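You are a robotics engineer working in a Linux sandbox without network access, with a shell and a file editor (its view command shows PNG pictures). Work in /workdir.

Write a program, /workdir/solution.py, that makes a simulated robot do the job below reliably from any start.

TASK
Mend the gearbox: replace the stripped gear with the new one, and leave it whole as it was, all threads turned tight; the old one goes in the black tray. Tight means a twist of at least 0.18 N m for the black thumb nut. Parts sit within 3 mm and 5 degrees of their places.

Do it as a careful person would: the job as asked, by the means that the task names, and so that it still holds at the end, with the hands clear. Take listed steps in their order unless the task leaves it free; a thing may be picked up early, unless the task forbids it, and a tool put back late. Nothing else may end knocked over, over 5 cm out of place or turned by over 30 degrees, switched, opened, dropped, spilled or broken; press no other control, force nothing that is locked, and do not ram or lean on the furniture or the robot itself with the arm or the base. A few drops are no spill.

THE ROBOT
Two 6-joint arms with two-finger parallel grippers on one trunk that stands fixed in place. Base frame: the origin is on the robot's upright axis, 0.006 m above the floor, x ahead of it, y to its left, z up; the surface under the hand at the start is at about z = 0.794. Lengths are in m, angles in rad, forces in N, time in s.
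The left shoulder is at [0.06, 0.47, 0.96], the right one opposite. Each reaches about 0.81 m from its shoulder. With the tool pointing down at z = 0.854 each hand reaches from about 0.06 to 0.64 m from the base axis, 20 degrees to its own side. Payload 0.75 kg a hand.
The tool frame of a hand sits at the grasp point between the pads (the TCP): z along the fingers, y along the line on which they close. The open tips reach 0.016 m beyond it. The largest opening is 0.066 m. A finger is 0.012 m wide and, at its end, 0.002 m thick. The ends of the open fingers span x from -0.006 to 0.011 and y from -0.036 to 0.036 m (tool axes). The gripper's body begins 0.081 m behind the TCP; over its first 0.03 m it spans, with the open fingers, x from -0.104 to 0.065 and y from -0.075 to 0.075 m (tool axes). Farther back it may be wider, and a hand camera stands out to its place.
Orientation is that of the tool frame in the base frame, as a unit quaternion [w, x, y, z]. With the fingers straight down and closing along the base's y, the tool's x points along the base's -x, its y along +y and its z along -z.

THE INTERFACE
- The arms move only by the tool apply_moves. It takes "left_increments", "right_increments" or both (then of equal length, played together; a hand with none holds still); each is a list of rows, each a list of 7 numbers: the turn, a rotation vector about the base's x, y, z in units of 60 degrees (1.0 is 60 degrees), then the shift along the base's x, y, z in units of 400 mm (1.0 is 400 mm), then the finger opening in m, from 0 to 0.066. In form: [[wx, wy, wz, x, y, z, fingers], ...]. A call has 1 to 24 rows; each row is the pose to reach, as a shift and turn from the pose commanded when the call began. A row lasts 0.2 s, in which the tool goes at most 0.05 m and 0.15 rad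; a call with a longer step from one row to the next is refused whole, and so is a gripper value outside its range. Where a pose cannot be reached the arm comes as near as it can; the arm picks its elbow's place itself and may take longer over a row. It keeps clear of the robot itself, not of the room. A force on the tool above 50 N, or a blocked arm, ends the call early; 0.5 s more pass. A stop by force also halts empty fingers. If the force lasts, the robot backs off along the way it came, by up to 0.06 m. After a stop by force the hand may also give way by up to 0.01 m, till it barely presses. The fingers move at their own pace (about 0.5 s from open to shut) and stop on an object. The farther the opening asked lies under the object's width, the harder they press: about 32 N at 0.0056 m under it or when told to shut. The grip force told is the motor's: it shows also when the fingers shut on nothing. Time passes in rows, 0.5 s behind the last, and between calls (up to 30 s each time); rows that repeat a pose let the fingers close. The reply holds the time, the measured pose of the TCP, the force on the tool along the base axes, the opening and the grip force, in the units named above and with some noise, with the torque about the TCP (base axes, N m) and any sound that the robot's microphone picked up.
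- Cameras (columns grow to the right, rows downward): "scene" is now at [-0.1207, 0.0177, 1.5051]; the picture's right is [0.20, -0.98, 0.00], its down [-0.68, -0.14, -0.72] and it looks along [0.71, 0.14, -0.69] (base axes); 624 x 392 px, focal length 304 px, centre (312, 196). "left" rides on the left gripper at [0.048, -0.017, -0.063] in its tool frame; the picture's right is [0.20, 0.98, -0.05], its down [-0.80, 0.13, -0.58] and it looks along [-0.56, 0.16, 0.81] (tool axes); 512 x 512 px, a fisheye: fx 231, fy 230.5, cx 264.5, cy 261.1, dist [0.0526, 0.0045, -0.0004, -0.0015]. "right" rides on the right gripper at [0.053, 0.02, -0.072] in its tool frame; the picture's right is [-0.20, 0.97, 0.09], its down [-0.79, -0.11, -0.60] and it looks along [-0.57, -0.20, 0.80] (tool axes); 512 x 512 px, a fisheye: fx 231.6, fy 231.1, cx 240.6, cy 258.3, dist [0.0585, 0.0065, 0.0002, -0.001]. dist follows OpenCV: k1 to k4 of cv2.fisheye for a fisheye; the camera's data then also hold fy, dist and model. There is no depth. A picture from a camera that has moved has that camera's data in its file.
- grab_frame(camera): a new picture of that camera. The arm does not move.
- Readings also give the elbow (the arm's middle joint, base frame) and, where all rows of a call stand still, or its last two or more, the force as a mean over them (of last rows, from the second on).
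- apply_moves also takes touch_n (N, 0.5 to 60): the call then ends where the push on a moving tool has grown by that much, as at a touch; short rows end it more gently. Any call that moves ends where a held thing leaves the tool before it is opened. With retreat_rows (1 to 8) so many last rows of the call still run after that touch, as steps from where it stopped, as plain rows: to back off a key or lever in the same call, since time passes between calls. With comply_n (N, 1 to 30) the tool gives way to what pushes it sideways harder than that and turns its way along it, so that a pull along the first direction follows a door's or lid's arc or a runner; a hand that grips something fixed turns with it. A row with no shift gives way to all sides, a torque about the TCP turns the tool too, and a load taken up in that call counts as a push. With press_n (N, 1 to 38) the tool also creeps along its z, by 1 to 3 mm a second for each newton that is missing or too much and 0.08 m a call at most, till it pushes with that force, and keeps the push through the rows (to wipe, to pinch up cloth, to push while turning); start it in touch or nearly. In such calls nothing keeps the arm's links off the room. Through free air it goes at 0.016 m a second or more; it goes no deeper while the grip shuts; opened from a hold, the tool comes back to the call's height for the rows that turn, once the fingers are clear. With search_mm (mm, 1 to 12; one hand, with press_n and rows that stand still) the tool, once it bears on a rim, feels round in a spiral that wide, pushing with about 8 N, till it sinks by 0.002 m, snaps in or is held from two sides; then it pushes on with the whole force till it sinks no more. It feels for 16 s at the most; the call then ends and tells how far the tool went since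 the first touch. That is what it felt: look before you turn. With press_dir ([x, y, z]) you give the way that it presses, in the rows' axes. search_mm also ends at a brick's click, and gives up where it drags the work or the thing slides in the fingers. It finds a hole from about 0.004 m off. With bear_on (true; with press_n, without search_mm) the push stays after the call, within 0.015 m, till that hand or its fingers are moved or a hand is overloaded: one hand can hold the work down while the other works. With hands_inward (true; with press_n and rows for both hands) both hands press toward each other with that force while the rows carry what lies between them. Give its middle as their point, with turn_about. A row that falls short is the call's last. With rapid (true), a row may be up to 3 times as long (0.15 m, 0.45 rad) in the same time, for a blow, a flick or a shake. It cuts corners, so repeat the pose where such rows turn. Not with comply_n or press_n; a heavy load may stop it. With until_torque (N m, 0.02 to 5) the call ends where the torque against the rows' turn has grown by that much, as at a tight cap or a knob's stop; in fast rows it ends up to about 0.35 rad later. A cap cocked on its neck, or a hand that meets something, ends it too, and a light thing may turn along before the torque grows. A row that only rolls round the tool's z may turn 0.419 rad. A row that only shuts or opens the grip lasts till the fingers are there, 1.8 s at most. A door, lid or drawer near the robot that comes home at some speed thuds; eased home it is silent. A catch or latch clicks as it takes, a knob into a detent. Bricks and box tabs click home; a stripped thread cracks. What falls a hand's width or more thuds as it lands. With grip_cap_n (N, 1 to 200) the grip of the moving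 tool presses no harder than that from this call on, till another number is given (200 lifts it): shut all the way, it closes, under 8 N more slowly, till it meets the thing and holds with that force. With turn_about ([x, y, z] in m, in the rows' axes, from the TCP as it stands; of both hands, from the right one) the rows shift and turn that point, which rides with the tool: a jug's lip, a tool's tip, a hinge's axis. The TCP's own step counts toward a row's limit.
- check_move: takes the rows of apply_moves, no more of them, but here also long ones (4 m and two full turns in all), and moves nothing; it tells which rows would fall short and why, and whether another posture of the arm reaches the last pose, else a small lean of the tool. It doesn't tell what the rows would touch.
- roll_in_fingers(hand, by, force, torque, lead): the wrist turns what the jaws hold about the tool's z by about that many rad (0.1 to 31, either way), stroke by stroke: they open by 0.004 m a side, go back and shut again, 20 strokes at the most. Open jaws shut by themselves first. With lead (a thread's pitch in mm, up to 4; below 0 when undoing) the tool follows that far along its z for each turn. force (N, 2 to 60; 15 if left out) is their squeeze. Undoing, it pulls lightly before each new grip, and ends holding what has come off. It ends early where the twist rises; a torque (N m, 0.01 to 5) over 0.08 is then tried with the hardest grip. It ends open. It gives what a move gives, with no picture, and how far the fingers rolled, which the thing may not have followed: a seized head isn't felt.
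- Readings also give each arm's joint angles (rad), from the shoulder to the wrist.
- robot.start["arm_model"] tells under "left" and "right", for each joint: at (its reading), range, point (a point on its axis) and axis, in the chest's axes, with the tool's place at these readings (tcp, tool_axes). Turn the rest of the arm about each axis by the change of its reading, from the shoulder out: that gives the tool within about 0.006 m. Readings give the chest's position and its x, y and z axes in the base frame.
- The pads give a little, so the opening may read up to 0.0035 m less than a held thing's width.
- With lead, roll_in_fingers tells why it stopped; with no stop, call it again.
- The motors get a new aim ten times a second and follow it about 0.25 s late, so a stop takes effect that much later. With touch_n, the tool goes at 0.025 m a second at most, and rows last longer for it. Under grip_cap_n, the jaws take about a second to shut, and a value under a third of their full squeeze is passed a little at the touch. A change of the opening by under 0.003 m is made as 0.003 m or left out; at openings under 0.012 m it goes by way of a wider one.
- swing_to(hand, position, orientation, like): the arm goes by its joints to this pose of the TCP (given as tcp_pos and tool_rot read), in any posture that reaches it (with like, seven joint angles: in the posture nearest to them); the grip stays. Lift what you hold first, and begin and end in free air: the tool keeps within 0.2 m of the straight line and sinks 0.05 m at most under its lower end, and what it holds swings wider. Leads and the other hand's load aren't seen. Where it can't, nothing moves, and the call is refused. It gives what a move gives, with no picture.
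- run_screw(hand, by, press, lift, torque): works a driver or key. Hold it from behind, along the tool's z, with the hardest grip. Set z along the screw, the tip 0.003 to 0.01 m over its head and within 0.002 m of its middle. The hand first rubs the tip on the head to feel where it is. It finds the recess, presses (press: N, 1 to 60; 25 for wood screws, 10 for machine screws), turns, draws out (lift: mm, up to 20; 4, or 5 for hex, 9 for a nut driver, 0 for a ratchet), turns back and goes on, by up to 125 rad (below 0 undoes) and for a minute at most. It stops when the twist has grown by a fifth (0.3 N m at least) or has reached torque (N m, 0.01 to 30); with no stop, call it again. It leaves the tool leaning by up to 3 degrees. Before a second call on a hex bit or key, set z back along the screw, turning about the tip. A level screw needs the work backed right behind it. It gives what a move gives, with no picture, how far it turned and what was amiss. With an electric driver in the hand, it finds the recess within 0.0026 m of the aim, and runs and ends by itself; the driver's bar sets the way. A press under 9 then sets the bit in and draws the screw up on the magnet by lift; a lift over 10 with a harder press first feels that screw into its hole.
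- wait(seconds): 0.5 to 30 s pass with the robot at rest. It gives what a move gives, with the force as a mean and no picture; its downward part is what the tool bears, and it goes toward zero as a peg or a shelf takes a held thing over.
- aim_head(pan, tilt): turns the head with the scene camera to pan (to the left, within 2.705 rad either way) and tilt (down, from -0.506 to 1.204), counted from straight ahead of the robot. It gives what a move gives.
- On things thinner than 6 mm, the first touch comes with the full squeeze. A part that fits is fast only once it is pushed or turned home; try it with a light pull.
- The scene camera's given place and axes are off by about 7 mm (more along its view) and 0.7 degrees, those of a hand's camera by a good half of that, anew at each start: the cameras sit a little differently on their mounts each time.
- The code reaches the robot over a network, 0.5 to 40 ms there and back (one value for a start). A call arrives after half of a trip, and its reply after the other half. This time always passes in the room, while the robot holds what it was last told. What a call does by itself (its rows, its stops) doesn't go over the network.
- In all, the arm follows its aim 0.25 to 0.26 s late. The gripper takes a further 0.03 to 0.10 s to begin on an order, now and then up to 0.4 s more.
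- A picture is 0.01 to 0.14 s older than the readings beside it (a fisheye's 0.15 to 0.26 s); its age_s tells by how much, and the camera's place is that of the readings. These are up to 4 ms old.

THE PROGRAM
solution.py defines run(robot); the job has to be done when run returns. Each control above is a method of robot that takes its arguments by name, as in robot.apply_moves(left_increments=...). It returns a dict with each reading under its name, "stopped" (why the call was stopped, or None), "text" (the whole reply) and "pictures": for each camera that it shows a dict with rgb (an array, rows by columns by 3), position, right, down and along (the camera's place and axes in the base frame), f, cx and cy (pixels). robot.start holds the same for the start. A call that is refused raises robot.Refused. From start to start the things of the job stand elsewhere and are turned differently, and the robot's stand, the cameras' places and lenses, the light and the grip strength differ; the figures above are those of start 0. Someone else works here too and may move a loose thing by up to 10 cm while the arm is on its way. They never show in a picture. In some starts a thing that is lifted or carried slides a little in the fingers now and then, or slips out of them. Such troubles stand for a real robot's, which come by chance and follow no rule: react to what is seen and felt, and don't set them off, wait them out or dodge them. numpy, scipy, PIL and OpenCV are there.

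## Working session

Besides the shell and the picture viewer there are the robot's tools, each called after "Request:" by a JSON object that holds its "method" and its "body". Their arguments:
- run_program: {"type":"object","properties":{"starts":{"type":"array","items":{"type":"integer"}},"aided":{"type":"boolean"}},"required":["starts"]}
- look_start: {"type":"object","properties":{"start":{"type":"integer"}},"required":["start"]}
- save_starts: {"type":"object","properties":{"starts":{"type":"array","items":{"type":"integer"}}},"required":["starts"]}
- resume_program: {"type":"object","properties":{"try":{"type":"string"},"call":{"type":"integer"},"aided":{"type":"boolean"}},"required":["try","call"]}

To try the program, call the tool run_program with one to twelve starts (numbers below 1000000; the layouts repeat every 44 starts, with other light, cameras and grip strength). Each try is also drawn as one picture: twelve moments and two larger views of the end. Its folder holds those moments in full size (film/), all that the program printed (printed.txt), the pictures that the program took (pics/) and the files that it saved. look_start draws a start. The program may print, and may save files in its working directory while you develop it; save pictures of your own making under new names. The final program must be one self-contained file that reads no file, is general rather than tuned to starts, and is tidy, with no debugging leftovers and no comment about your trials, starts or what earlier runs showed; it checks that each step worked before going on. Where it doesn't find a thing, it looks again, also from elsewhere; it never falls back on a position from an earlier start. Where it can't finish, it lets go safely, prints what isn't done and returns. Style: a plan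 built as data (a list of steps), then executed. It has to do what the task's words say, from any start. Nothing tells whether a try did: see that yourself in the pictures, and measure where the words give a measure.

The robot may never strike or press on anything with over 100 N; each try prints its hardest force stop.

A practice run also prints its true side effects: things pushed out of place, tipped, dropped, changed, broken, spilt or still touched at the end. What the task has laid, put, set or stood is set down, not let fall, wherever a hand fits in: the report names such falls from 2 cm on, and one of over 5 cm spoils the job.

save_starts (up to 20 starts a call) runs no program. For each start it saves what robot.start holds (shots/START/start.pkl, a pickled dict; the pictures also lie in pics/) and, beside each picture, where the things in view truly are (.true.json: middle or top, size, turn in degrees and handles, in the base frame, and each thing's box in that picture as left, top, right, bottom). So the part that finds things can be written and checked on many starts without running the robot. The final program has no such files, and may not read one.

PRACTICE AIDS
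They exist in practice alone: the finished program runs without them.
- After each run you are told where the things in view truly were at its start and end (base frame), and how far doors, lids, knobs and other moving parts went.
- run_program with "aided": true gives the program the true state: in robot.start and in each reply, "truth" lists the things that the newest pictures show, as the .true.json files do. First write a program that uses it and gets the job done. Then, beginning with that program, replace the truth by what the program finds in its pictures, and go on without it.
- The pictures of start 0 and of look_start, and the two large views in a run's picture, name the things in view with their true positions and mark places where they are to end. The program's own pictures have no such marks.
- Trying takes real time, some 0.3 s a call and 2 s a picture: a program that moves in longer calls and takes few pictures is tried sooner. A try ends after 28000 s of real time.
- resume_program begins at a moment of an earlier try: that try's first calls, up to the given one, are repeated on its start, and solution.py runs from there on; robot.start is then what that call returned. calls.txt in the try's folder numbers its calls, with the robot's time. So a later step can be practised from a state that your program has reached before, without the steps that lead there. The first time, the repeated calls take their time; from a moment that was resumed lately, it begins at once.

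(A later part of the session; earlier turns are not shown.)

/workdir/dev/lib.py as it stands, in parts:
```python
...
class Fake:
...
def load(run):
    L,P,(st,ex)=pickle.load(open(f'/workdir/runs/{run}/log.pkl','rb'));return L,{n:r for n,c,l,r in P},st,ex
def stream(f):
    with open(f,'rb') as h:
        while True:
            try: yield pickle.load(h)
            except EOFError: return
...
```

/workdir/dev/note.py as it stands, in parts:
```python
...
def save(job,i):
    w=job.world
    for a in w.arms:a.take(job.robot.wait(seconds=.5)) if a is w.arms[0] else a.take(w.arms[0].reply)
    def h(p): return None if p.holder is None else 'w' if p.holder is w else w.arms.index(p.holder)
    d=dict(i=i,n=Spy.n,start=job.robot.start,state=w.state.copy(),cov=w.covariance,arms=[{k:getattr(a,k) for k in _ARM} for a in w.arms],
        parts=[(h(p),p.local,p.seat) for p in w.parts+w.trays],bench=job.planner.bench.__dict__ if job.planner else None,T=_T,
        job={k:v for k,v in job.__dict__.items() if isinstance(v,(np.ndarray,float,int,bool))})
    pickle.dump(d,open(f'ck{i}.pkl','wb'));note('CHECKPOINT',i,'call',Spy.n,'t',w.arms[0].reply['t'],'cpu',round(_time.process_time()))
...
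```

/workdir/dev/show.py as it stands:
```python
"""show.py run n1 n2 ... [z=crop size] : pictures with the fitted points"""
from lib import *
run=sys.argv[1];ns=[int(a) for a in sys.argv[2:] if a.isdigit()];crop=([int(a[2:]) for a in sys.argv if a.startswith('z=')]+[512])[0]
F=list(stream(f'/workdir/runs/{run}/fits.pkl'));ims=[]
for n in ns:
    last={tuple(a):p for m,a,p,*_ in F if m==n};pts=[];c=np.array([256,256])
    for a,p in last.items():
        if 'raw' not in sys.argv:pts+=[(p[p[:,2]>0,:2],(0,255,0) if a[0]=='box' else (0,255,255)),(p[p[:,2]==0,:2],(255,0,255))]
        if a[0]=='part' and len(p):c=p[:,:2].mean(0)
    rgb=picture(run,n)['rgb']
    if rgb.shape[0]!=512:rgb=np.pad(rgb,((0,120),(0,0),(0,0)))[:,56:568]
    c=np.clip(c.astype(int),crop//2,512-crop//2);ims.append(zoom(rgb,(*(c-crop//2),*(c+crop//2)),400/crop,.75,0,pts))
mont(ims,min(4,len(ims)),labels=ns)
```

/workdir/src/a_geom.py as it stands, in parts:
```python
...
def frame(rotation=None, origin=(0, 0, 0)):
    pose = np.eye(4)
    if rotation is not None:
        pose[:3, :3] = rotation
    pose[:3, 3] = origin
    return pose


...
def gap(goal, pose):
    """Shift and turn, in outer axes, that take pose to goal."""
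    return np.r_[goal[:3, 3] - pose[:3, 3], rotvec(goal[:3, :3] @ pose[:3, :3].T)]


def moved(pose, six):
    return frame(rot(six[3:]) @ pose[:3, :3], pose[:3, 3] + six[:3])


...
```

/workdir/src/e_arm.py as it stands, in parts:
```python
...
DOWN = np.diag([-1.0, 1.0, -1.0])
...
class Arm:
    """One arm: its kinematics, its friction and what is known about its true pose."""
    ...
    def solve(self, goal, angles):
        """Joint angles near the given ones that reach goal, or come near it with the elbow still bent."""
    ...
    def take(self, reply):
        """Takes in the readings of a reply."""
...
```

Request:
{"method": "run_program", "body": {"starts": [21,35], "aided": true}}

```text
start 21: the program ran to its end; ended at 394 s after 275 calls; force stops 0; side effects: the hand isn't clear of pusher cover; picture: runs/015_start21/film.png
truly, at the start (base frame, m): gearbox middle [0.374, 0.091, 0.82], turned -106.0 degrees; blue gear middle [0.39, 0.125, 0.813], turned -106.0 degrees; new gear middle [0.457, -0.097, 0.803], turned 78.0 degrees; green gear middle [0.375, 0.072, 0.827], turned -106.0 degrees; orange pusher rod middle [0.351, 0.041, 0.83], turned -106.0 degrees; red gearbox cover middle [0.374, 0.091, 0.839], turned -106.0 degrees; black thumb nut middle [0.373, 0.156, 0.85], turned -175.0 degrees; black thumb nut middle [0.376, 0.03, 0.849], turned 24.0 degrees; stripped gear middle [0.382, 0.098, 0.82], turned -106.0 degrees; black tray top [0.41, 0.282, 0.795], turned -18.0 degrees; white spares tray middle [0.459, -0.081, 0.796], turned -81.0 degrees; black tray middle [0.41, 0.282, 0.803], turned -18.0 degrees; dart magazine middle [0.701, -0.03, 0.805], turned -93.0 degrees
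truly, at the end (base frame, m): gearbox middle [0.366, 0.089, 0.82], turned -104.0 degrees; blue gear middle [0.381, 0.124, 0.813], turned -104.0 degrees; new gear middle [0.457, -0.097, 0.803], turned 78.0 degrees; green gear middle [0.368, 0.071, 0.827], turned -103.0 degrees; orange pusher rod middle [0.346, 0.043, 0.83], turned -104.0 degrees; red gearbox cover middle [0.366, 0.089, 0.839], turned -104.0 degrees; black thumb nut middle [0.471, 0.133, 0.798], turned 114.0 degrees; black thumb nut middle [0.494, 0.194, 0.798], turned 16.0 degrees; stripped gear middle [0.374, 0.097, 0.82], turned -104.0 degrees; black tray top [0.41, 0.282, 0.795], turned -18.0 degrees; white spares tray middle [0.459, -0.081, 0.796], turned -81.0 degrees; black tray middle [0.41, 0.282, 0.803], turned -18.0 degrees; dart magazine middle [0.701, -0.03, 0.805], turned -93.0 degrees; magazine follower middle [0.751, -0.033, 0.805], slid to -0.0 (shut 0.0, open 0.068); balance charger middle [0.733, 0.268, 0.808], turned -91.0 degrees; upper feed lip middle [0.767, -0.034, 0.814], turned to -0.0 degrees (shut 0.0, open 10.0)
truly, parts that move: left flywheel turns from 0 (shut) to 360 (open) degrees: 0 at the start, 0 to 0 on the way, 0 at the end; charge current dial turns from 0 (shut) to 250 (open) degrees: 34.9 at the start, 34.9 to 34.9 on the way, 34.9 at the end; upper feed lip turns from 0 (shut) to 10 (open) degrees: -0 at the start, -0 to -0 on the way, -0 at the end; charger start button slides from 0 (shut) to 2 (open) mm: -0 at the start, -0 to -0 on the way, -0 at the end; right flywheel turns from 0 (shut) to 360 (open) degrees: 0 at the start, 0 to 0 on the way, 0 at the end; rev button slides from 0 (shut) to 2 (open) mm: -0 at the start, -0 to -0 on the way, -0 at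 the end; magazine follower slides from 0 (shut) to 68 (open) mm: -0 at the start, -0 to -0 on the way, -0 at the end
3 the cover slipped

start 35: the program ran to its end; ended at 223 s after 144 calls; force stops 0; side effects: pusher nut0 is still touched; picture: runs/015_start35/film.png
truly, at the start (base frame, m): gearbox middle [0.343, 0.007, 0.824], turned -117.0 degrees; blue gear middle [0.366, 0.04, 0.817], turned -117.0 degrees; new gear middle [0.341, 0.168, 0.806], turned -140.0 degrees; green gear middle [0.34, -0.012, 0.832], turned -117.0 degrees; orange pusher rod middle [0.308, -0.04, 0.835], turned -117.0 degrees; red gearbox cover middle [0.343, 0.007, 0.845], turned -117.0 degrees; black thumb nut middle [0.355, 0.076, 0.855], turned 117.0 degrees; black thumb nut middle [0.332, -0.058, 0.855], turned -117.0 degrees; stripped gear middle [0.353, 0.014, 0.824], turned -117.0 degrees; black tray top [0.34, -0.169, 0.797], turned -87.0 degrees; black tray middle [0.34, -0.169, 0.804], turned -87.0 degrees; white spares tray middle [0.343, 0.19, 0.797], turned -98.0 degrees; gearbox leaflet middle [0.354, 0.508, 0.925], turned -84.0 degrees; dart magazine middle [0.659, -0.131, 0.807], turned -92.0 degrees
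truly, at the end (base frame, m): gearbox middle [0.338, 0.013, 0.824], turned -112.0 degrees; blue gear middle [0.359, 0.048, 0.817], turned -112.0 degrees; new gear middle [0.341, 0.168, 0.806], turned -140.0 degrees; green gear middle [0.337, -0.007, 0.832], turned -112.0 degrees; orange pusher rod middle [0.307, -0.036, 0.835], turned -112.0 degrees; red gearbox cover middle [0.338, 0.013, 0.845], turned -112.0 degrees; black thumb nut middle [0.34, 0.083, 0.871], turned -115.0 degrees; black thumb nut middle [0.333, -0.053, 0.855], turned -112.0 degrees; stripped gear middle [0.347, 0.02, 0.824], turned -112.0 degrees; black tray top [0.34, -0.169, 0.797], turned -87.0 degrees; white spares tray middle [0.343, 0.19, 0.797], turned -98.0 degrees; black tray middle [0.34, -0.169, 0.804], turned -87.0 degrees; balance charger middle [0.688, 0.168, 0.81], turned -90.0 degrees; yellow pack main plug middle [0.615, 0.33, 0.8], turned 74.0 degrees; dart magazine middle [0.659, -0.131, 0.807], turned -92.0 degrees; red charge wire middle [0.728, 0.091, 0.804]
truly, parts that move: charge current dial turns from 0 (shut) to 250 (open) degrees: 203.1 at the start, 203.1 to 203.1 on the way, 203.1 at the end; upper feed lip turns from 0 (shut) to 10 (open) degrees: -0 at the start, -0 to -0 on the way, -0 at the end; charger start button slides from 0 (shut) to 2 (open) mm: -0 at the start, -0 to -0 on the way, -0 at the end; magazine follower slides from 0 (shut) to 69 (open) mm: -0 at the start, -0 to -0 on the way, -0 at the end; left flywheel turns from 0 (shut) to 360 (open) degrees: 0 at the start, 0 to 0 on the way, 0 at the end; rev button slides from 0 (shut) to 2 (open) mm: -0 at the start, -0 to -0 on the way, -0 at the end
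1 the first nut is not on its stud
```

```bash
cd /workdir && grep -E "^\[[0-9]+\] (track|offsets|black|white|new|TRUTH|CHECK|REPLY)" runs/015_start21/log.txt | cut -c1-170; grep -E "\] (nut|hold|landed|choice)" runs/015_start21/log.txt | cut -c1-110; tail -n 4 runs/015_start21/log.txt;  tail -n 8 runs/015_start35/log.txt; cd dev; python3 show.py 015_start21 $(grep -E "\] part (black|white|new|cover)" ../runs/015_start21/log.txt | cut -d] -f1 | tr -d [ | uniq)
```

```text
[8] track True TRUE box [0.374, 0.091, 0.82] -106.0 0 err [ 0.9 -1.2] 0.8 -1.6 0.975
[11] track True TRUE box [0.374, 0.091, 0.82] -106.0 0 err [ 1.  -1.1] 2.7 -0.8 0.962
[15] track True TRUE box [0.374, 0.091, 0.82] -106.0 0 err [ 0.5 -0.9] 4.2 -0.9 0.959
[18] track True TRUE box [0.374, 0.091, 0.82] -106.0 0 err [ 1.  -1.4] 4.5 -0.5 0.961
[21] track True TRUE box [0.374, 0.091, 0.82] -106.0 0 err [ 0.9 -1.3] 4.5 -0.3 0.961
[21] offsets [ 19.5  -0.6  -9.3 -39.5  -0.7  24.6] [ -0.2   0.1  -0.    0.6 -12.2  -0.4]
[26] track True TRUE box [0.374, 0.091, 0.82] -106.0 0 err [ 0.4 -1.2] 3.5 -0.4 0.961
[29] track True TRUE box [0.374, 0.091, 0.82] -106.0 0 err [2.8 0.8] 3.2 0.1 0.963
[33] track True TRUE box [0.374, 0.091, 0.82] -106.0 0 err [ 2. -0.] 3.4 -0.1 0.963
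[36] track True TRUE box [0.374, 0.091, 0.82] -106.0 0 err [ 0.9 -0.9] 2.7 0.0 0.963
[39] track True TRUE box [0.374, 0.091, 0.82] -106.0 0 err [ 0.9 -0.9] 3.0 0.1 0.962
[39] offsets [ -9.6  -1.3  -4.2  16.8  16.8 -37. ] [-0.4 -0.3 -0.1 -0.4  0.2 -0.7]
[44] black tray [412.3 281.4 792.5] 71.65396524428485
[44] TRUTH [('black tray', [0.41, 0.282, 0.803], [0.791, 0.815], -18.0, 0)]
[49] white tray [457.8 -84.8 800.9] 98.74570485333804
[49] TRUTH [('white spares tray', [0.459, -0.081, 0.796], [0.791, 0.8], -81.0, 0)]
[49] new False [457.8 -84.8 796.6]
[49] TRUTH [('new gear', [0.457, -0.097, 0.803], [0.795, 0.812], 78.0, 0)]
[50] CHECKPOINT 1 call 50 t 86.8 cpu 6
[137] CHECKPOINT 2 call 137 t 212.3 cpu 9
[254] CHECKPOINT 3 call 254 t 372.2 cpu 12
[273] REPLY apply_moves stopped in row 5 (left hand): the held thing left the tool; the commanded pose is now the measured one []
[56] nut 2.1 0.038 [ 0.5 14.8  5.8  3.4 -1.5  0.9]
[71] nut 2.15 0.023 [-6.4  6.4  2.8 10.5  6.3 -9. ]
[81] nut 3.32 0.0235 [ -4.4  10.1 -11.   -0.7   9.3   1. ]
[91] nut 4.34 0.0232 [-4.7 10.4 -9.6  2.2  5.   3. ]
[105] nut 5.2 0.0235 [ -7.6  11.2 -14.1   9.3   5.3  -6. ]
[108] nut 5.25 0.0235 [ -7.5 -25.6 -12.7   8.3   3.7  -8. ]
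[116] nut 12.03 0.0235 [-2.8 20.4 -7.2  9.7 -1.5 -6. ]
[119] nut 15.76 0.0235 [ -3.1 -16.   -6.5   7.6  -2.6  -6. ]
[123] hold 0.023 [-0.4 -0.  20.2] [ 2.9 17.4  0. ] True TRUE box [0.369, 0.091, 0.82] -102.0 0 err [ 1.3 -0.4]
[129] hold 0.023 [-0.2 -0.1 20. ] [ 4.2 25.4 -0. ] True TRUE box [0.369, 0.091, 0.82] -102.0 0 err [1.1 0.1] 0
[131] landed [ 2.3 -0.3  1.1 -3.8 -3.8  2.3]
[142] nut 0.3 0.038 [-2.2 15.3 -3.1  3.1  1.8 -4. ]
[160] nut 1.64 0.0228 [-9.3 14.7 -8.9 20.6  1.2 -6. ]
[169] nut 2.8 0.0235 [ -8.1  11.6 -10.8  18.8   9.3  -6. ]
[180] nut 3.57 0.0235 [-4.   5.6 -6.4 13.8  1.9 -4. ]
[190] nut 4.75 0.0235 [-5.8  9.6 -6.7 18.5  6.2 -6. ]
[193] nut 5.01 0.0235 [ -5.5 -28.7  -2.1  16.6   0.8 -11. ]
[206] nut 6.0 0.0235 [ -3.   17.5 -10.4  14.2   3.5  -6. ]
[209] nut 6.38 0.0235 [ -2.9 -26.5  -2.3  14.3  -8.4  -8. ]
[220] nut 6.59 0.0235 [ -8.6  14.  -11.4  19.6   6.7 -11. ]
[223] nut 7.04 0.0235 [ -4.6 -26.9  -7.1  14.9   1.9  -8. ]
[233] nut 11.86 0.0232 [-7.9 16.4 -3.6 15.8  2.1 -6. ]
[236] nut 12.41 0.0232 [ -8.1 -26.3  -2.9  17.1   3.4 -11. ]
[240] hold 0.023 [ 1.2 -0.  22.9] [ 0.8 62.4  0. ] True TRUE box [0.366, 0.089, 0.82] -104.0 0 err [ 1.5 -0.8]
[246] hold 0.023 [ 1.6 -0.1 22.5] [ 0.7 78.4 -0. ] True TRUE box [0.366, 0.089, 0.82] -104.0 0 err [ 1.6 -0.6]
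[248] landed [ 1.9 -0.5 -0.2 -0.8 -3.2 -2.2]
[254] choice cover left 8.0624628736135 [0. 0. 0.] [322.6 380.7 792.2]
[272] hold 0.0552 [ 2.1 -0.  17.4] [ 5.1 -4.6 -2.8] True TRUE box [0.366, 0.089, 0.82] -104.0 0 err [ 1.6 -0. 
[272] box left 7 105 0.84 1.2 [-0.3  0.1 -0.   0.8 -0. ]
[272] hold 0.0552 [ 2.1 -0.  17.4] [ 5.1 -4.6 -2.8] True TRUE box [0.366, 0.089, 0.82] -104.0 0 err [ 1.6 -0. ] 2.0 0.2 0.964
[273] REPLY apply_moves stopped in row 5 (left hand): the held thing left the tool; the commanded pose is now the measured one []
[273] go [-10.6 -13.3  46.5  31.  -16.6 -26. ] -0.94
[137] go [  4.5 -10.5  -1.6  -3.9  -3.4   5. ] -2.88
[137] reach [-1.  -0.3  0.6 -4.7 -3.  -1. ] [  2.5 -10.5  -1.6  -3.9  -3.4   4. ]
[137] trim [-1.  -0.3 -0. ] [  2.5 -10.5  -1.6  -3.9  -3.4   4. ]
[138] trim [ 0.9  1.  -0. ] [-0.2 -9.7 -2.1  0.1 -3.3 -3. ]
[139] trim [ 0.   0.8 -0. ] [ -0.1 -10.   -0.9  -2.7  -3.2  -1. ]
[144] box left 7 272 0.92 1.2 [  0.9  -0.7  -0.1 -12.3  -0.1]
[144] look True TRUE box [0.338, 0.013, 0.824] -112.0 0 err [-1.8 -7.6] 1.6 -0.5 1.039
[144] part first nut 46 0.2 [-0.  -0.3  2.5  3.1  0.3  0. ]Traceback (most recent call last):
  File "/workdir/dev/show.py", line 10, in <module>
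    rgb=picture(run,n)['rgb']
        ~~~~~~~^^^^^^^
  File "/workdir/dev/lib.py", line 39, in picture
    f=glob.glob(f'/workdir/runs/{run}/pics/{n:03d}_*.png')[0];d=json.load(open(f[:-3]+'json'));d['rgb']=np.array(Image.open(f).convert('RGB'));return d
      ~~~~~~~~~~~~~~~~~~~~~~~~~~~~~~~~~~~~~~~~~~~~~~~~~~~~^^^
IndexError: list index out of range
```

View /workdir/dev/m.png

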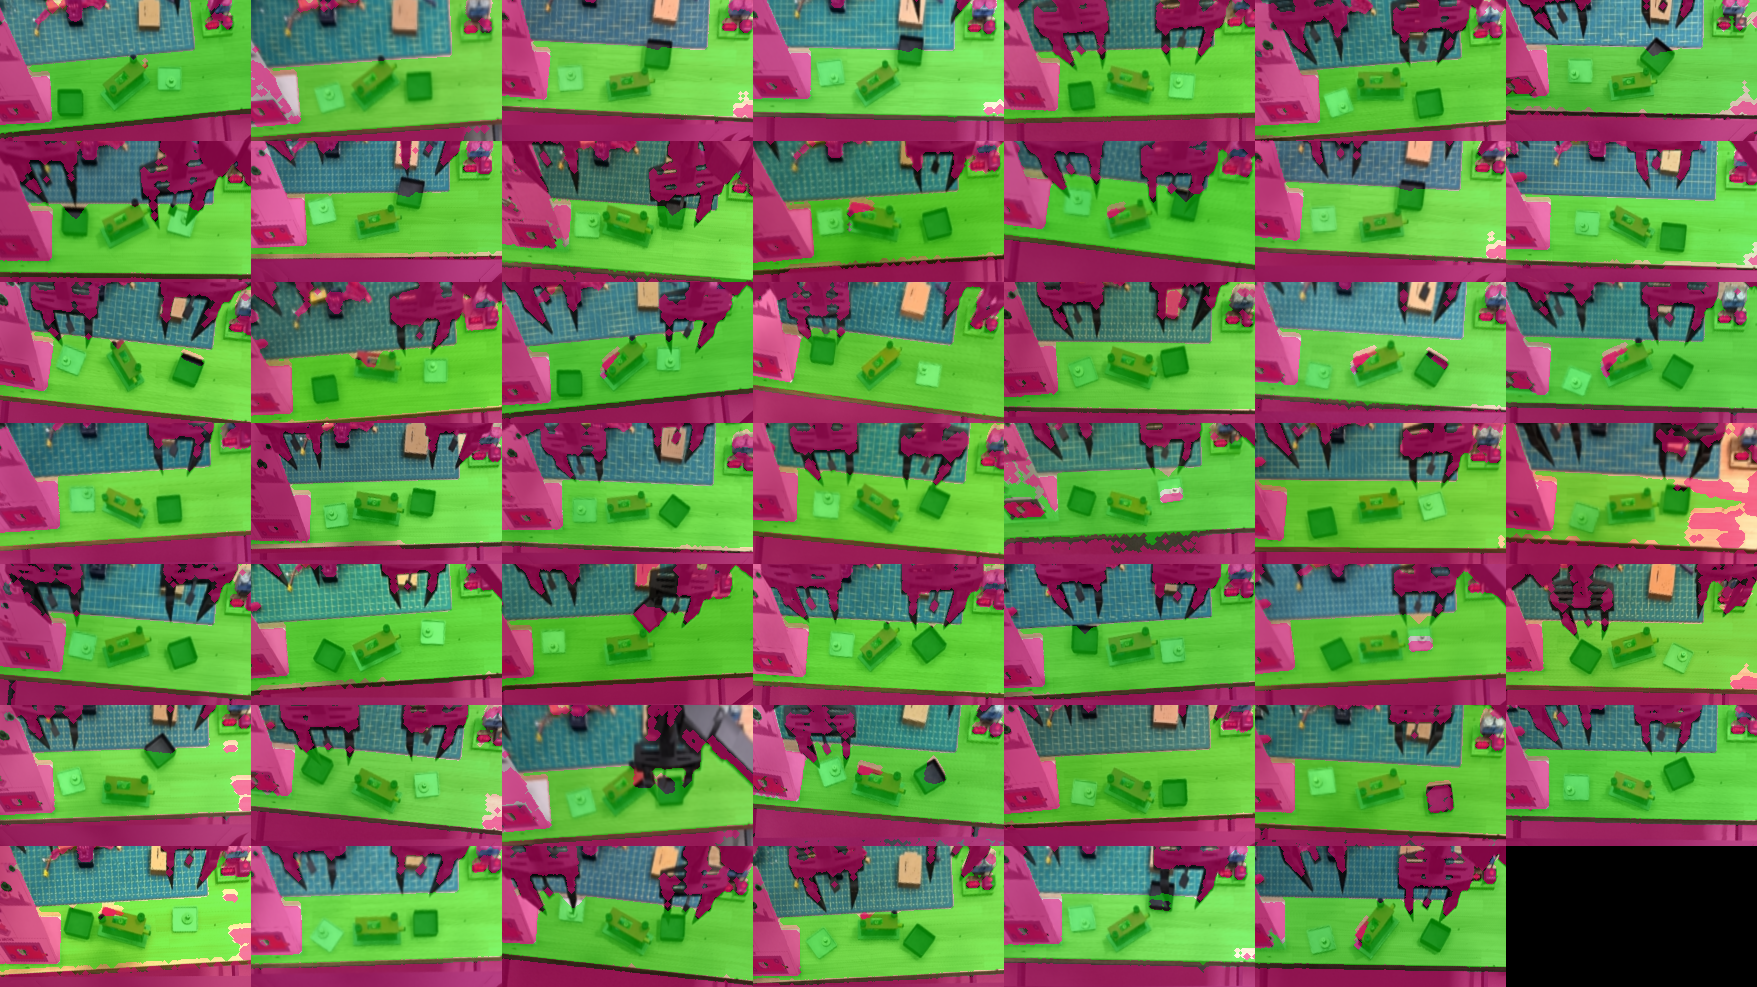

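```bash
cd /workdir && ls runs/015_start21/pics | grep png | tr '\n' ' '; sed -n '/^\[254\] choice/,$p' runs/015_start21/log.txt | cut -c1-130; grep -E "\] nut" runs/015_start35/log.txt | cut -c1-110;
```

```text
000_left.png 000_right.png 000_scene.png 005_scene.png 010_left.png 014_left.png 019_left.png 023_left.png 026_left.png 033_right.png 037_right.png 042_right.png 046_right.png 049_right.png 056_left.png 062_right.png 071_left.png 089_left.png 101_left.png 113_left.png 129_left.png 132_left.png 142_left.png 145_left.png 149_left.png 156_left.png 164_left.png 171_left.png 190_left.png 200_left.png 212_left.png 224_left.png 227_left.png 241_left.png 244_left.png 256_left.png 259_left.png 270_left.png 273_left.png 277_left.png 284_left.png 291_left.png 297_left.png 301_left.png 311_left.png 314_left.png [254] choice cover left 8.0624628736135 [0. 0. 0.] [322.6 380.7 792.2]
[255] go [  0.4 -21.7  -0.3  -0.6  -4.8  -4.8] -0.52
[256] go [  1.4 -24.2  27.   -3.9 -25.5  -7.6] -0.94
[257] go [-4.6 23.6  6.4 -3.8 -4.5 -5.6] -0.94
[259] box left 7 394 0.93 2.2 [ 0.2  0.5  0.6 -3.6  0.2]
[259] look True TRUE box [0.366, 0.089, 0.82] -104.0 0 err [ 1.8 -0.3] 1.8 0.1 0.964
[259] part cover 258 0.91 [-0.5  0.6 -0.   0.1 -0.3  2.8]
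[260] go [-3.1 20.9  5.4 -3.  -3.8 -1.9] -0.95
[260] reach [ 1.5 -0.1  0.6  0.7 -4.9  1. ] [-2.5 20.   5.4 -3.  -3.8 -1.9]
[260] trim [ 1.5 -0.1  0. ] [-2.5 20.   5.4 -3.  -3.8 -1.9]
[261] trim [-0.1  0.3  0. ] [-0.3 17.7  1.5 -5.9  8.6  0.1]
[263] box left 7 398 0.94 1.3 [ 0.1  0.2  0.2 -0.1 -0.4]
[263] look True TRUE box [0.366, 0.089, 0.82] -104.0 0 err [ 1.9 -0.1] 2.1 0.1 0.964
[263] part cover 320 0.94 [ 0.1 -0.2 -0.  -0.1 -1.  -4.7]
[264] go [ 4.  20.7  2.7 -9.1 -1.6  8.8] -0.96
[264] reach [ 1.1 -1.   1.4  0.4 -5.6  1.2] [ 2.5 20.   2.7 -4.  -1.6  4. ]
[265] go [  1.1  17.9 -10.1  -1.7   5.3   2.8] -0.95
[265] reach [ 0.4 -0.1  1.3 -2.8  0.5  1.1] [ 1.1 17.9 -9.  -1.7  4.   2.8]
[266] go [-2.5 -8.8 -0.9 -1.3 -0.6 -2.3] -0.95
[266] reach [-0.2  1.7 -1.   3.6 -2.9 -4.2] [-2.5 -8.8 -0.9 -1.3 -0.6 -2.3]
[266] trim [-0.2  1.7 -0.1] [-2.5 -8.8 -0.9 -1.3 -0.6 -2.3]
[267] trim [-1.1  0.7 -0.1] [-1.7 -9.   1.1 -0.   3.  -2.3]
[268] trim [-0.7  0.9 -0.1] [-1.9 -8.9  0.8 -2.1  6.  -2.3]
[269] trim [-0.7  0.4 -0.1] [-1.9 -9.2  2.8 -0.1  0.7 -1.3]
[272] part cover 320 0.91 [ 0.3 -0.  -0.1  5.1 -1.7 -2.8]
[272] box left 7 105 0.84 1.2 [-0.3  0.1 -0.   0.8 -0. ]
[272] hold 0.0552 [ 2.1 -0.  17.4] [ 5.1 -4.6 -2.8] True TRUE box [0.366, 0.089, 0.82] -104.0 0 err [ 1.6 -0. ] 2.0 0.2 0.964
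[273] REPLY apply_moves stopped in row 5 (left hand): the held thing left the tool; the commanded pose is now the measured one []
[273] go [-10.6 -13.3  46.5  31.  -16.6 -26. ] -0.94
[52] nut 1.28 0.04 [ 2.1 17.8  6.   3.9 -1.5 -2.6]
[65] nut 1.13 0.0245 [ -9.1   9.9 -19.8   8.    1.   -8. ]
[79] nut 1.81 0.0252 [ -7.5  15.4 -23.1  13.6   1.3  -9. ]
[89] nut 2.97 0.0252 [-3.5  6.  -7.5 13.4 -4.9 -6. ]
[97] nut 4.05 0.0252 [ -4.3   6.  -14.5  12.5   2.1  -2. ]
[108] nut 5.08 0.0254 [-6.1  5.2 -6.  17.2 -6.4 -6. ]
[117] nut 5.93 0.025 [ -8.3  10.4 -12.6  13.5  10.2  -4. ]
[120] nut 5.91 0.025 [ -8.9 -27.   -9.9  13.3   4.7  -9. ]
[130] nut 7.0 0.0236 [ -7.4   8.4 -23.2  14.6  17.7  -8. ]
[133] nut 7.11 0.0236 [ -6.6 -26.3 -14.8  10.9   8.4  -8. ]
```

```bash
cd /workdir && python3 - <<'E'
p='dev/lib.py';s=open(p).read()
s=s.replace("""    f=glob.glob(f'/workdir/runs/{run}/pics/{n:03d}_*.png')[0];""","""    ns=[m for m,k,a,r in stream(f'/workdir/runs/{run}/calls.pkl') if k=='grab_frame']
    f=sorted(glob.glob(f'/workdir/runs/{run}/pics/*.png'),key=lambda f:int(f.split('/')[-1].split('_')[0]))[ns.index(n)-len(ns)];""")
open(p,'w').write(s)
E
head -c 1500 runs/015_start21/calls.txt; cat > dev/tmp.py <<'E'
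from lib import *
np.set_printoptions(precision=0)
run='015_start21';st=pickle.load(open(f'/workdir/runs/{run}/ck1.pkl','rb'))['start']
a=Arm(Fake(st),'left',np.zeros(18));c=frame(DOWN,st['left_tcp_pos']);C=list(stream(f'/workdir/runs/{run}/calls.pkl'))
print(sum(k=='grab_frame' for n,k,*_ in C))
for n,k,args,rep in C:
    if 'left_increments' in args:
        row=np.array(args['left_increments'][-1]);c=moved(c,np.r_[row[3:6]*.4,row[:3]*np.pi/3]);q0=a.angles;a.take(rep)
        if n<70 or n>252:print(n,len(args['left_increments']),(a.angles*100),(a.solve(c,a.angles)-a.angles)*1000,gap(c,a.pose)*1000)
E
cd dev; python3 tmp.py
```

```text
1 2.5 s apply_moves
2 5.6 s apply_moves
3 6.7 s aim_head
4 6.7 s grab_frame
5 10.0 s apply_moves
6 11.6 s apply_moves
7 12.6 s wait
8 12.6 s grab_frame
9 16.9 s apply_moves
10 17.9 s wait
11 18.0 s grab_frame
12 23.6 s apply_moves
13 24.5 s apply_moves
14 25.5 s wait
15 25.6 s grab_frame
16 29.6 s apply_moves
17 30.6 s wait
18 30.6 s grab_frame
19 33.2 s apply_moves
20 34.2 s wait
21 34.2 s grab_frame
22 38.0 s apply_moves
23 41.7 s apply_moves
24 43.0 s apply_moves
25 44.0 s wait
26 44.1 s grab_frame
27 48.8 s apply_moves
28 49.8 s wait
29 49.8 s grab_frame
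30 55.5 s apply_moves
31 56.8 s apply_moves
32 57.8 s wait
33 57.8 s grab_frame
34 61.5 s apply_moves
35 62.5 s wait
36 62.5 s grab_frame
37 63.9 s apply_moves
38 64.9 s wait
39 64.9 s grab_frame
40 69.5 s apply_moves
41 72.2 s apply_moves
42 74.4 s apply_moves
43 75.4 s wait
44 75.4 s grab_frame
45 78.1 s apply_moves
46 82.1 s apply_moves
47 84.3 s apply_moves
48 85.3 s wait
49 85.3 s grab_frame
50 86.8 s wait
51 90.3 s apply_moves
52 93.4 s apply_moves
53 94.8 s apply_moves
54 95.5 s apply_moves
55 96.5 s wait
56 96.6 s grab_frame
57 97.9 s apply_moves
58 99.1 s apply_moves
59 101.2 s apply_moves
60 101.9 s apply_moves
61 102.7 s apply_moves
62 104.0 s apply_moves
63 105.4 s apply_moves
64 106.8 s apply_moves
65 108.3 s apply_moves
66 109.2 s apply_moves
67 110.1 s apply_moves
68 111.1 s apply_moves
69 114.3 s apply_moves
70 115.3 s wait
71 115.3 s grab_frame
72 116.7 s apply_moves
73 120.2 s apply_moves
74 121.1 s appl43
1 8 [ 29. -65. 172.   1. 180.  -0.] [  7. -19.  26.  -6. -14.   3.] [-3.  1. -4.  3. -8. -2.]
5 12 [ 88.   4. 167.  -0. 122.   4.] [  4.  17. -13.  -8. -13.   3.] [  4.  -5.  -2.  -2. -11.  -2.]
6 5 [ 92.  20. 161.  -1. 112.   4.] [  2.  12.   4.  -6. -14.   8.] [ 1. -1. -6.  4. -3.  4.]
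9 14 [  86.   42.  146.    3.  119. -159.] [ -2.   3.  -4.  -2. -18.   4.] [  4.  -3.  -0. -13. -13.   5.]
12 24 [ 87.  43. 145.   2. 118. 144.] [ -0. -31.  -4.   5. -10.   4.] [  2.  -4.  17. -38. -25.   6.]
13 2 [ 87.  44. 142.   2. 119. 158.] [  3.  14. -19.   4.  -1.   1.] [ 2. -5. -1. -8. -1.  0.]
16 16 [ 89.   5. 206.   1.  55.   3.] [  3. -23.   8.  -3. -21.   2.] [  0.  -2.   9. -27. -24.  -3.]
19 9 [ 87.  51. 130.   5. 135.  -1.] [ -1.   9. -15.  -4.  -5.   1.] [  4.  -3.  -0.  -5. -10.   1.]
22 15 [ 30. -64. 172.   0. 180.  -1.] [ -1. -17.  22.  -5. -12.  11.] [-2.  2. -3. -1. -8. 13.]
41 11 [ 86.  23. 163.   4. 131.  27.] [ -5.  13. -16.  -1. -14.   0.] [  6.  -4.  -1. -12. -11.   5.]
42 8 [ 50.  19. 182.   4. 115.  26.] [ -5. -24.   5.  -2. -19.   1.] [  4.   1.   8. -16. -34.   6.]
45 9 [ 29. -63. 173.   1. 180.   0.] [  3. -20.  14. -10. -16.   1.] [ -1.   2.   0.   2. -24.   3.]
52 13 [ 86.  23. 164.   3. 128.  -4.] [ -2.  16. -13.  -3. -17.   3.] [  5.  -4.  -3.  -9. -11.   5.]
53 4 [ 77.  38. 157.   4. 120.  -5.] [ -5.  11. -14.  -1.  -4.   1.] [ 5. -1. -1. -4. -6.  6.]
54 1 [ 77.  40. 160.   4. 116.  -5.] [ -2.  12.   2.  -2. -13.   5.] [ 2.  0. -6.  3. -0.  7.]
57 3 [ 76.  43. 166.   4. 106.  -4.] [  5.  14.  -4. -10. -10.   8.] [ 1. -1. -5.  7. -6. -2.]
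58 3 [ 76.  43. 166.   4. 106.  -4.] [ 2. -5. -5. -6. -8.  4.] [  3.  -3.   3.  -9. -17.  -1.]
59 8 [  77.   43.  165.    3.  108. -288.] [  0.  -5.   0.   2. -22. -16.] [  3.  -4.   2. -20. -18. -14.]
60 1 [  77.   43.  165.    3.  108. -288.] [  2.  -8.   5.   6. -31.   3.] [  3.  -5.   2. -28. -21.   5.]
61 1 [  77.   43.  165.    4.  106. -288.] [ -4. -10.   7.   7. -32.   2.] [  4.  -3.   3. -29. -22.  10.]
62 4 [  77.   42.  165.    2.  105. -287.] [ -3. -10.   6.   8. -26.  -5.] [  3.  -3.   3. -26. -17.   2.]
63 4 [  77.   43.  165.    3.  105. -287.] [ -3. -11.   7.  10. -19.  -6.] [  2.  -2.   3. -22. -11.   2.]
64 4 [  77.   43.  165.    3.  106. -287.] [ -3. -10.   6.   7. -23.  -3.] [  3.  -2.   3. -23. -15.   4.]
65 4 [  77.   43.  165.    3.  106. -287.] [ -2. -11.   7.   5. -24.  -1.] [  3.  -2.   3. -22. -17.   5.]
66 2 [  77.   43.  165.    3.  107. -287.] [ -2.  58.  10.   7. -27.  -1.] [ -3.   3. -28.  24.  34.   6.]
67 2 [  77.   43.  165.    4.  106. -212.] [ -1.  55.  15.   4. -34.  18.] [ -3.   3. -28.  24.  28.  23.]
68 2 [  77.   43.  165.    4.  106. -211.] [ -1.  -6.  14.  -0. -32.   6.] [  2.  -1.  -1. -16. -17.   8.]
69 13 [ 78.  42. 166.   2. 105. 291.] [ -6.   4.  -1.  15. -14.   2.] [  2.  -2.  -1. -17.   1.  16.]
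255 4 [ 53.  57. 124.   7. 128. -52.] [  4. -42.  -3.  -9. -13.   9.] [  4.  -3.  23. -23. -53.   4.]
256 10 [ 88.  53. 130.   4. 132. -94.] [  5. -38.   9.  -6. -19.   6.] [  1.  -3.  16. -34. -35.   0.]
257 2 [ 88.  55. 136.   4. 125. -94.] [ -1.   7.   6.  -5. -20.   3.] [ 2. -1. -5. -3. -9.  2.]
260 3 [ 88.  58. 140.   5. 118. -95.] [ -1.   9.   4.  -4. -20.   3.] [ 2. -1. -5. -3. -8.  4.]
261 4 [ 87.  58. 140.   5. 117. -96.] [ 1.  6. -0. -7. -8.  5.] [ 1. -0. -3.  3. -6.  2.]
264 1 [ 87.  59. 141.   5. 115. -96.] [  5.  10.   1. -10. -18.  13.] [  1.  -2.  -5.   0. -11.   4.]
265 1 [ 88.  59. 141.   4. 115. -95.] [  4.   7. -11.  -7. -12.  12.] [  3.  -4.  -0.  -7. -15.   5.]
266 1 [ 88.  59. 140.   5. 116. -95.] [  0. -20.  -3.  -7. -16.   7.] [  5.  -4.  11. -26. -29.   4.]
267 4 [ 88.  59. 140.   4. 116. -95.] [  1. -20.  -1.  -6. -12.   7.] [  4.  -3.  10. -22. -25.   4.]
268 4 [ 88.  59. 140.   4. 116. -95.] [  1. -20.  -2.  -8.  -8.   7.] [  3.  -2.  10. -18. -24.   3.]
269 4 [ 88.  59. 140.   4. 117. -95.] [  1. -20.   0.  -6.  -9.   8.] [  3.  -2.  10. -18. -22.   5.]
270 4 [ 88.  59. 140.   4. 117. -95.] [  1. -19.  -3.  -8.  -8.   8.] [  4.  -3.  10. -19. -25.   5.]
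273 5 [ 88.  57. 137.   4. 123. -94.] [  0. -40.  -4.  -7. -14.   5.] [  5.  -5.  21. -40. -42.   3.]
```

```bash
cd /workdir/dev && python3 show.py 015_start35 133 144 z=200 && cp m.png m1.png && python3 show.py 015_start21 44 49 240 246 z=200 && cp m.png m2.png && python3 show.py 015_start21 272 275 && python3 -c "
from PIL import Image
W=Image.new('RGB',(1600,800));W.paste(Image.open('m1.png'),(0,0));W.paste(Image.open('m.png'),(800,0));W.paste(Image.open('m2.png'),(0,400));W.save('m.png')
from lib import *
for n,k,a,r in stream('../runs/015_start21/calls.pkl'):
    if n>269 and 'text' in r:print(n,r.get('left_opening'),r.get('left_grip_force'))
" && grep "part new" ../runs/015_start*/log.txt
```

```text
270 0.0552 23.5
271 0.0552 22.8
272 None None
273 0.0154 0.1
274 0.0 25.9
275 None None
../runs/015_start21/log.txt:[49] part new gear 73 0.41 [ 1.2  1.  -0.3 -0.  -0.8  5. ]
../runs/015_start21/log.txt:[49] part new gear 73 0.23 [ 1.1 -7.5  1.8  0.  -0.  -4.8]
../runs/015_start21/log.txt:[49] part new gear 71 0.2 [-7.4 -3.3 -2.2 -0.2  0.6  1.2]
../runs/015_start35/log.txt:[47] part new gear 73 0.11 [ 1.8  2.5  0.2 -0.  -0.1 -1. ]
../runs/015_start35/log.txt:[47] part new gear 73 0.27 [-4.6  6.8 -3.  -0.4 -0.6  1.1]
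../runs/015_start35/log.txt:[47] part new gear 73 0.11 [ 1.8  3.3  1.4  0.1 -0.  -1. ]
```

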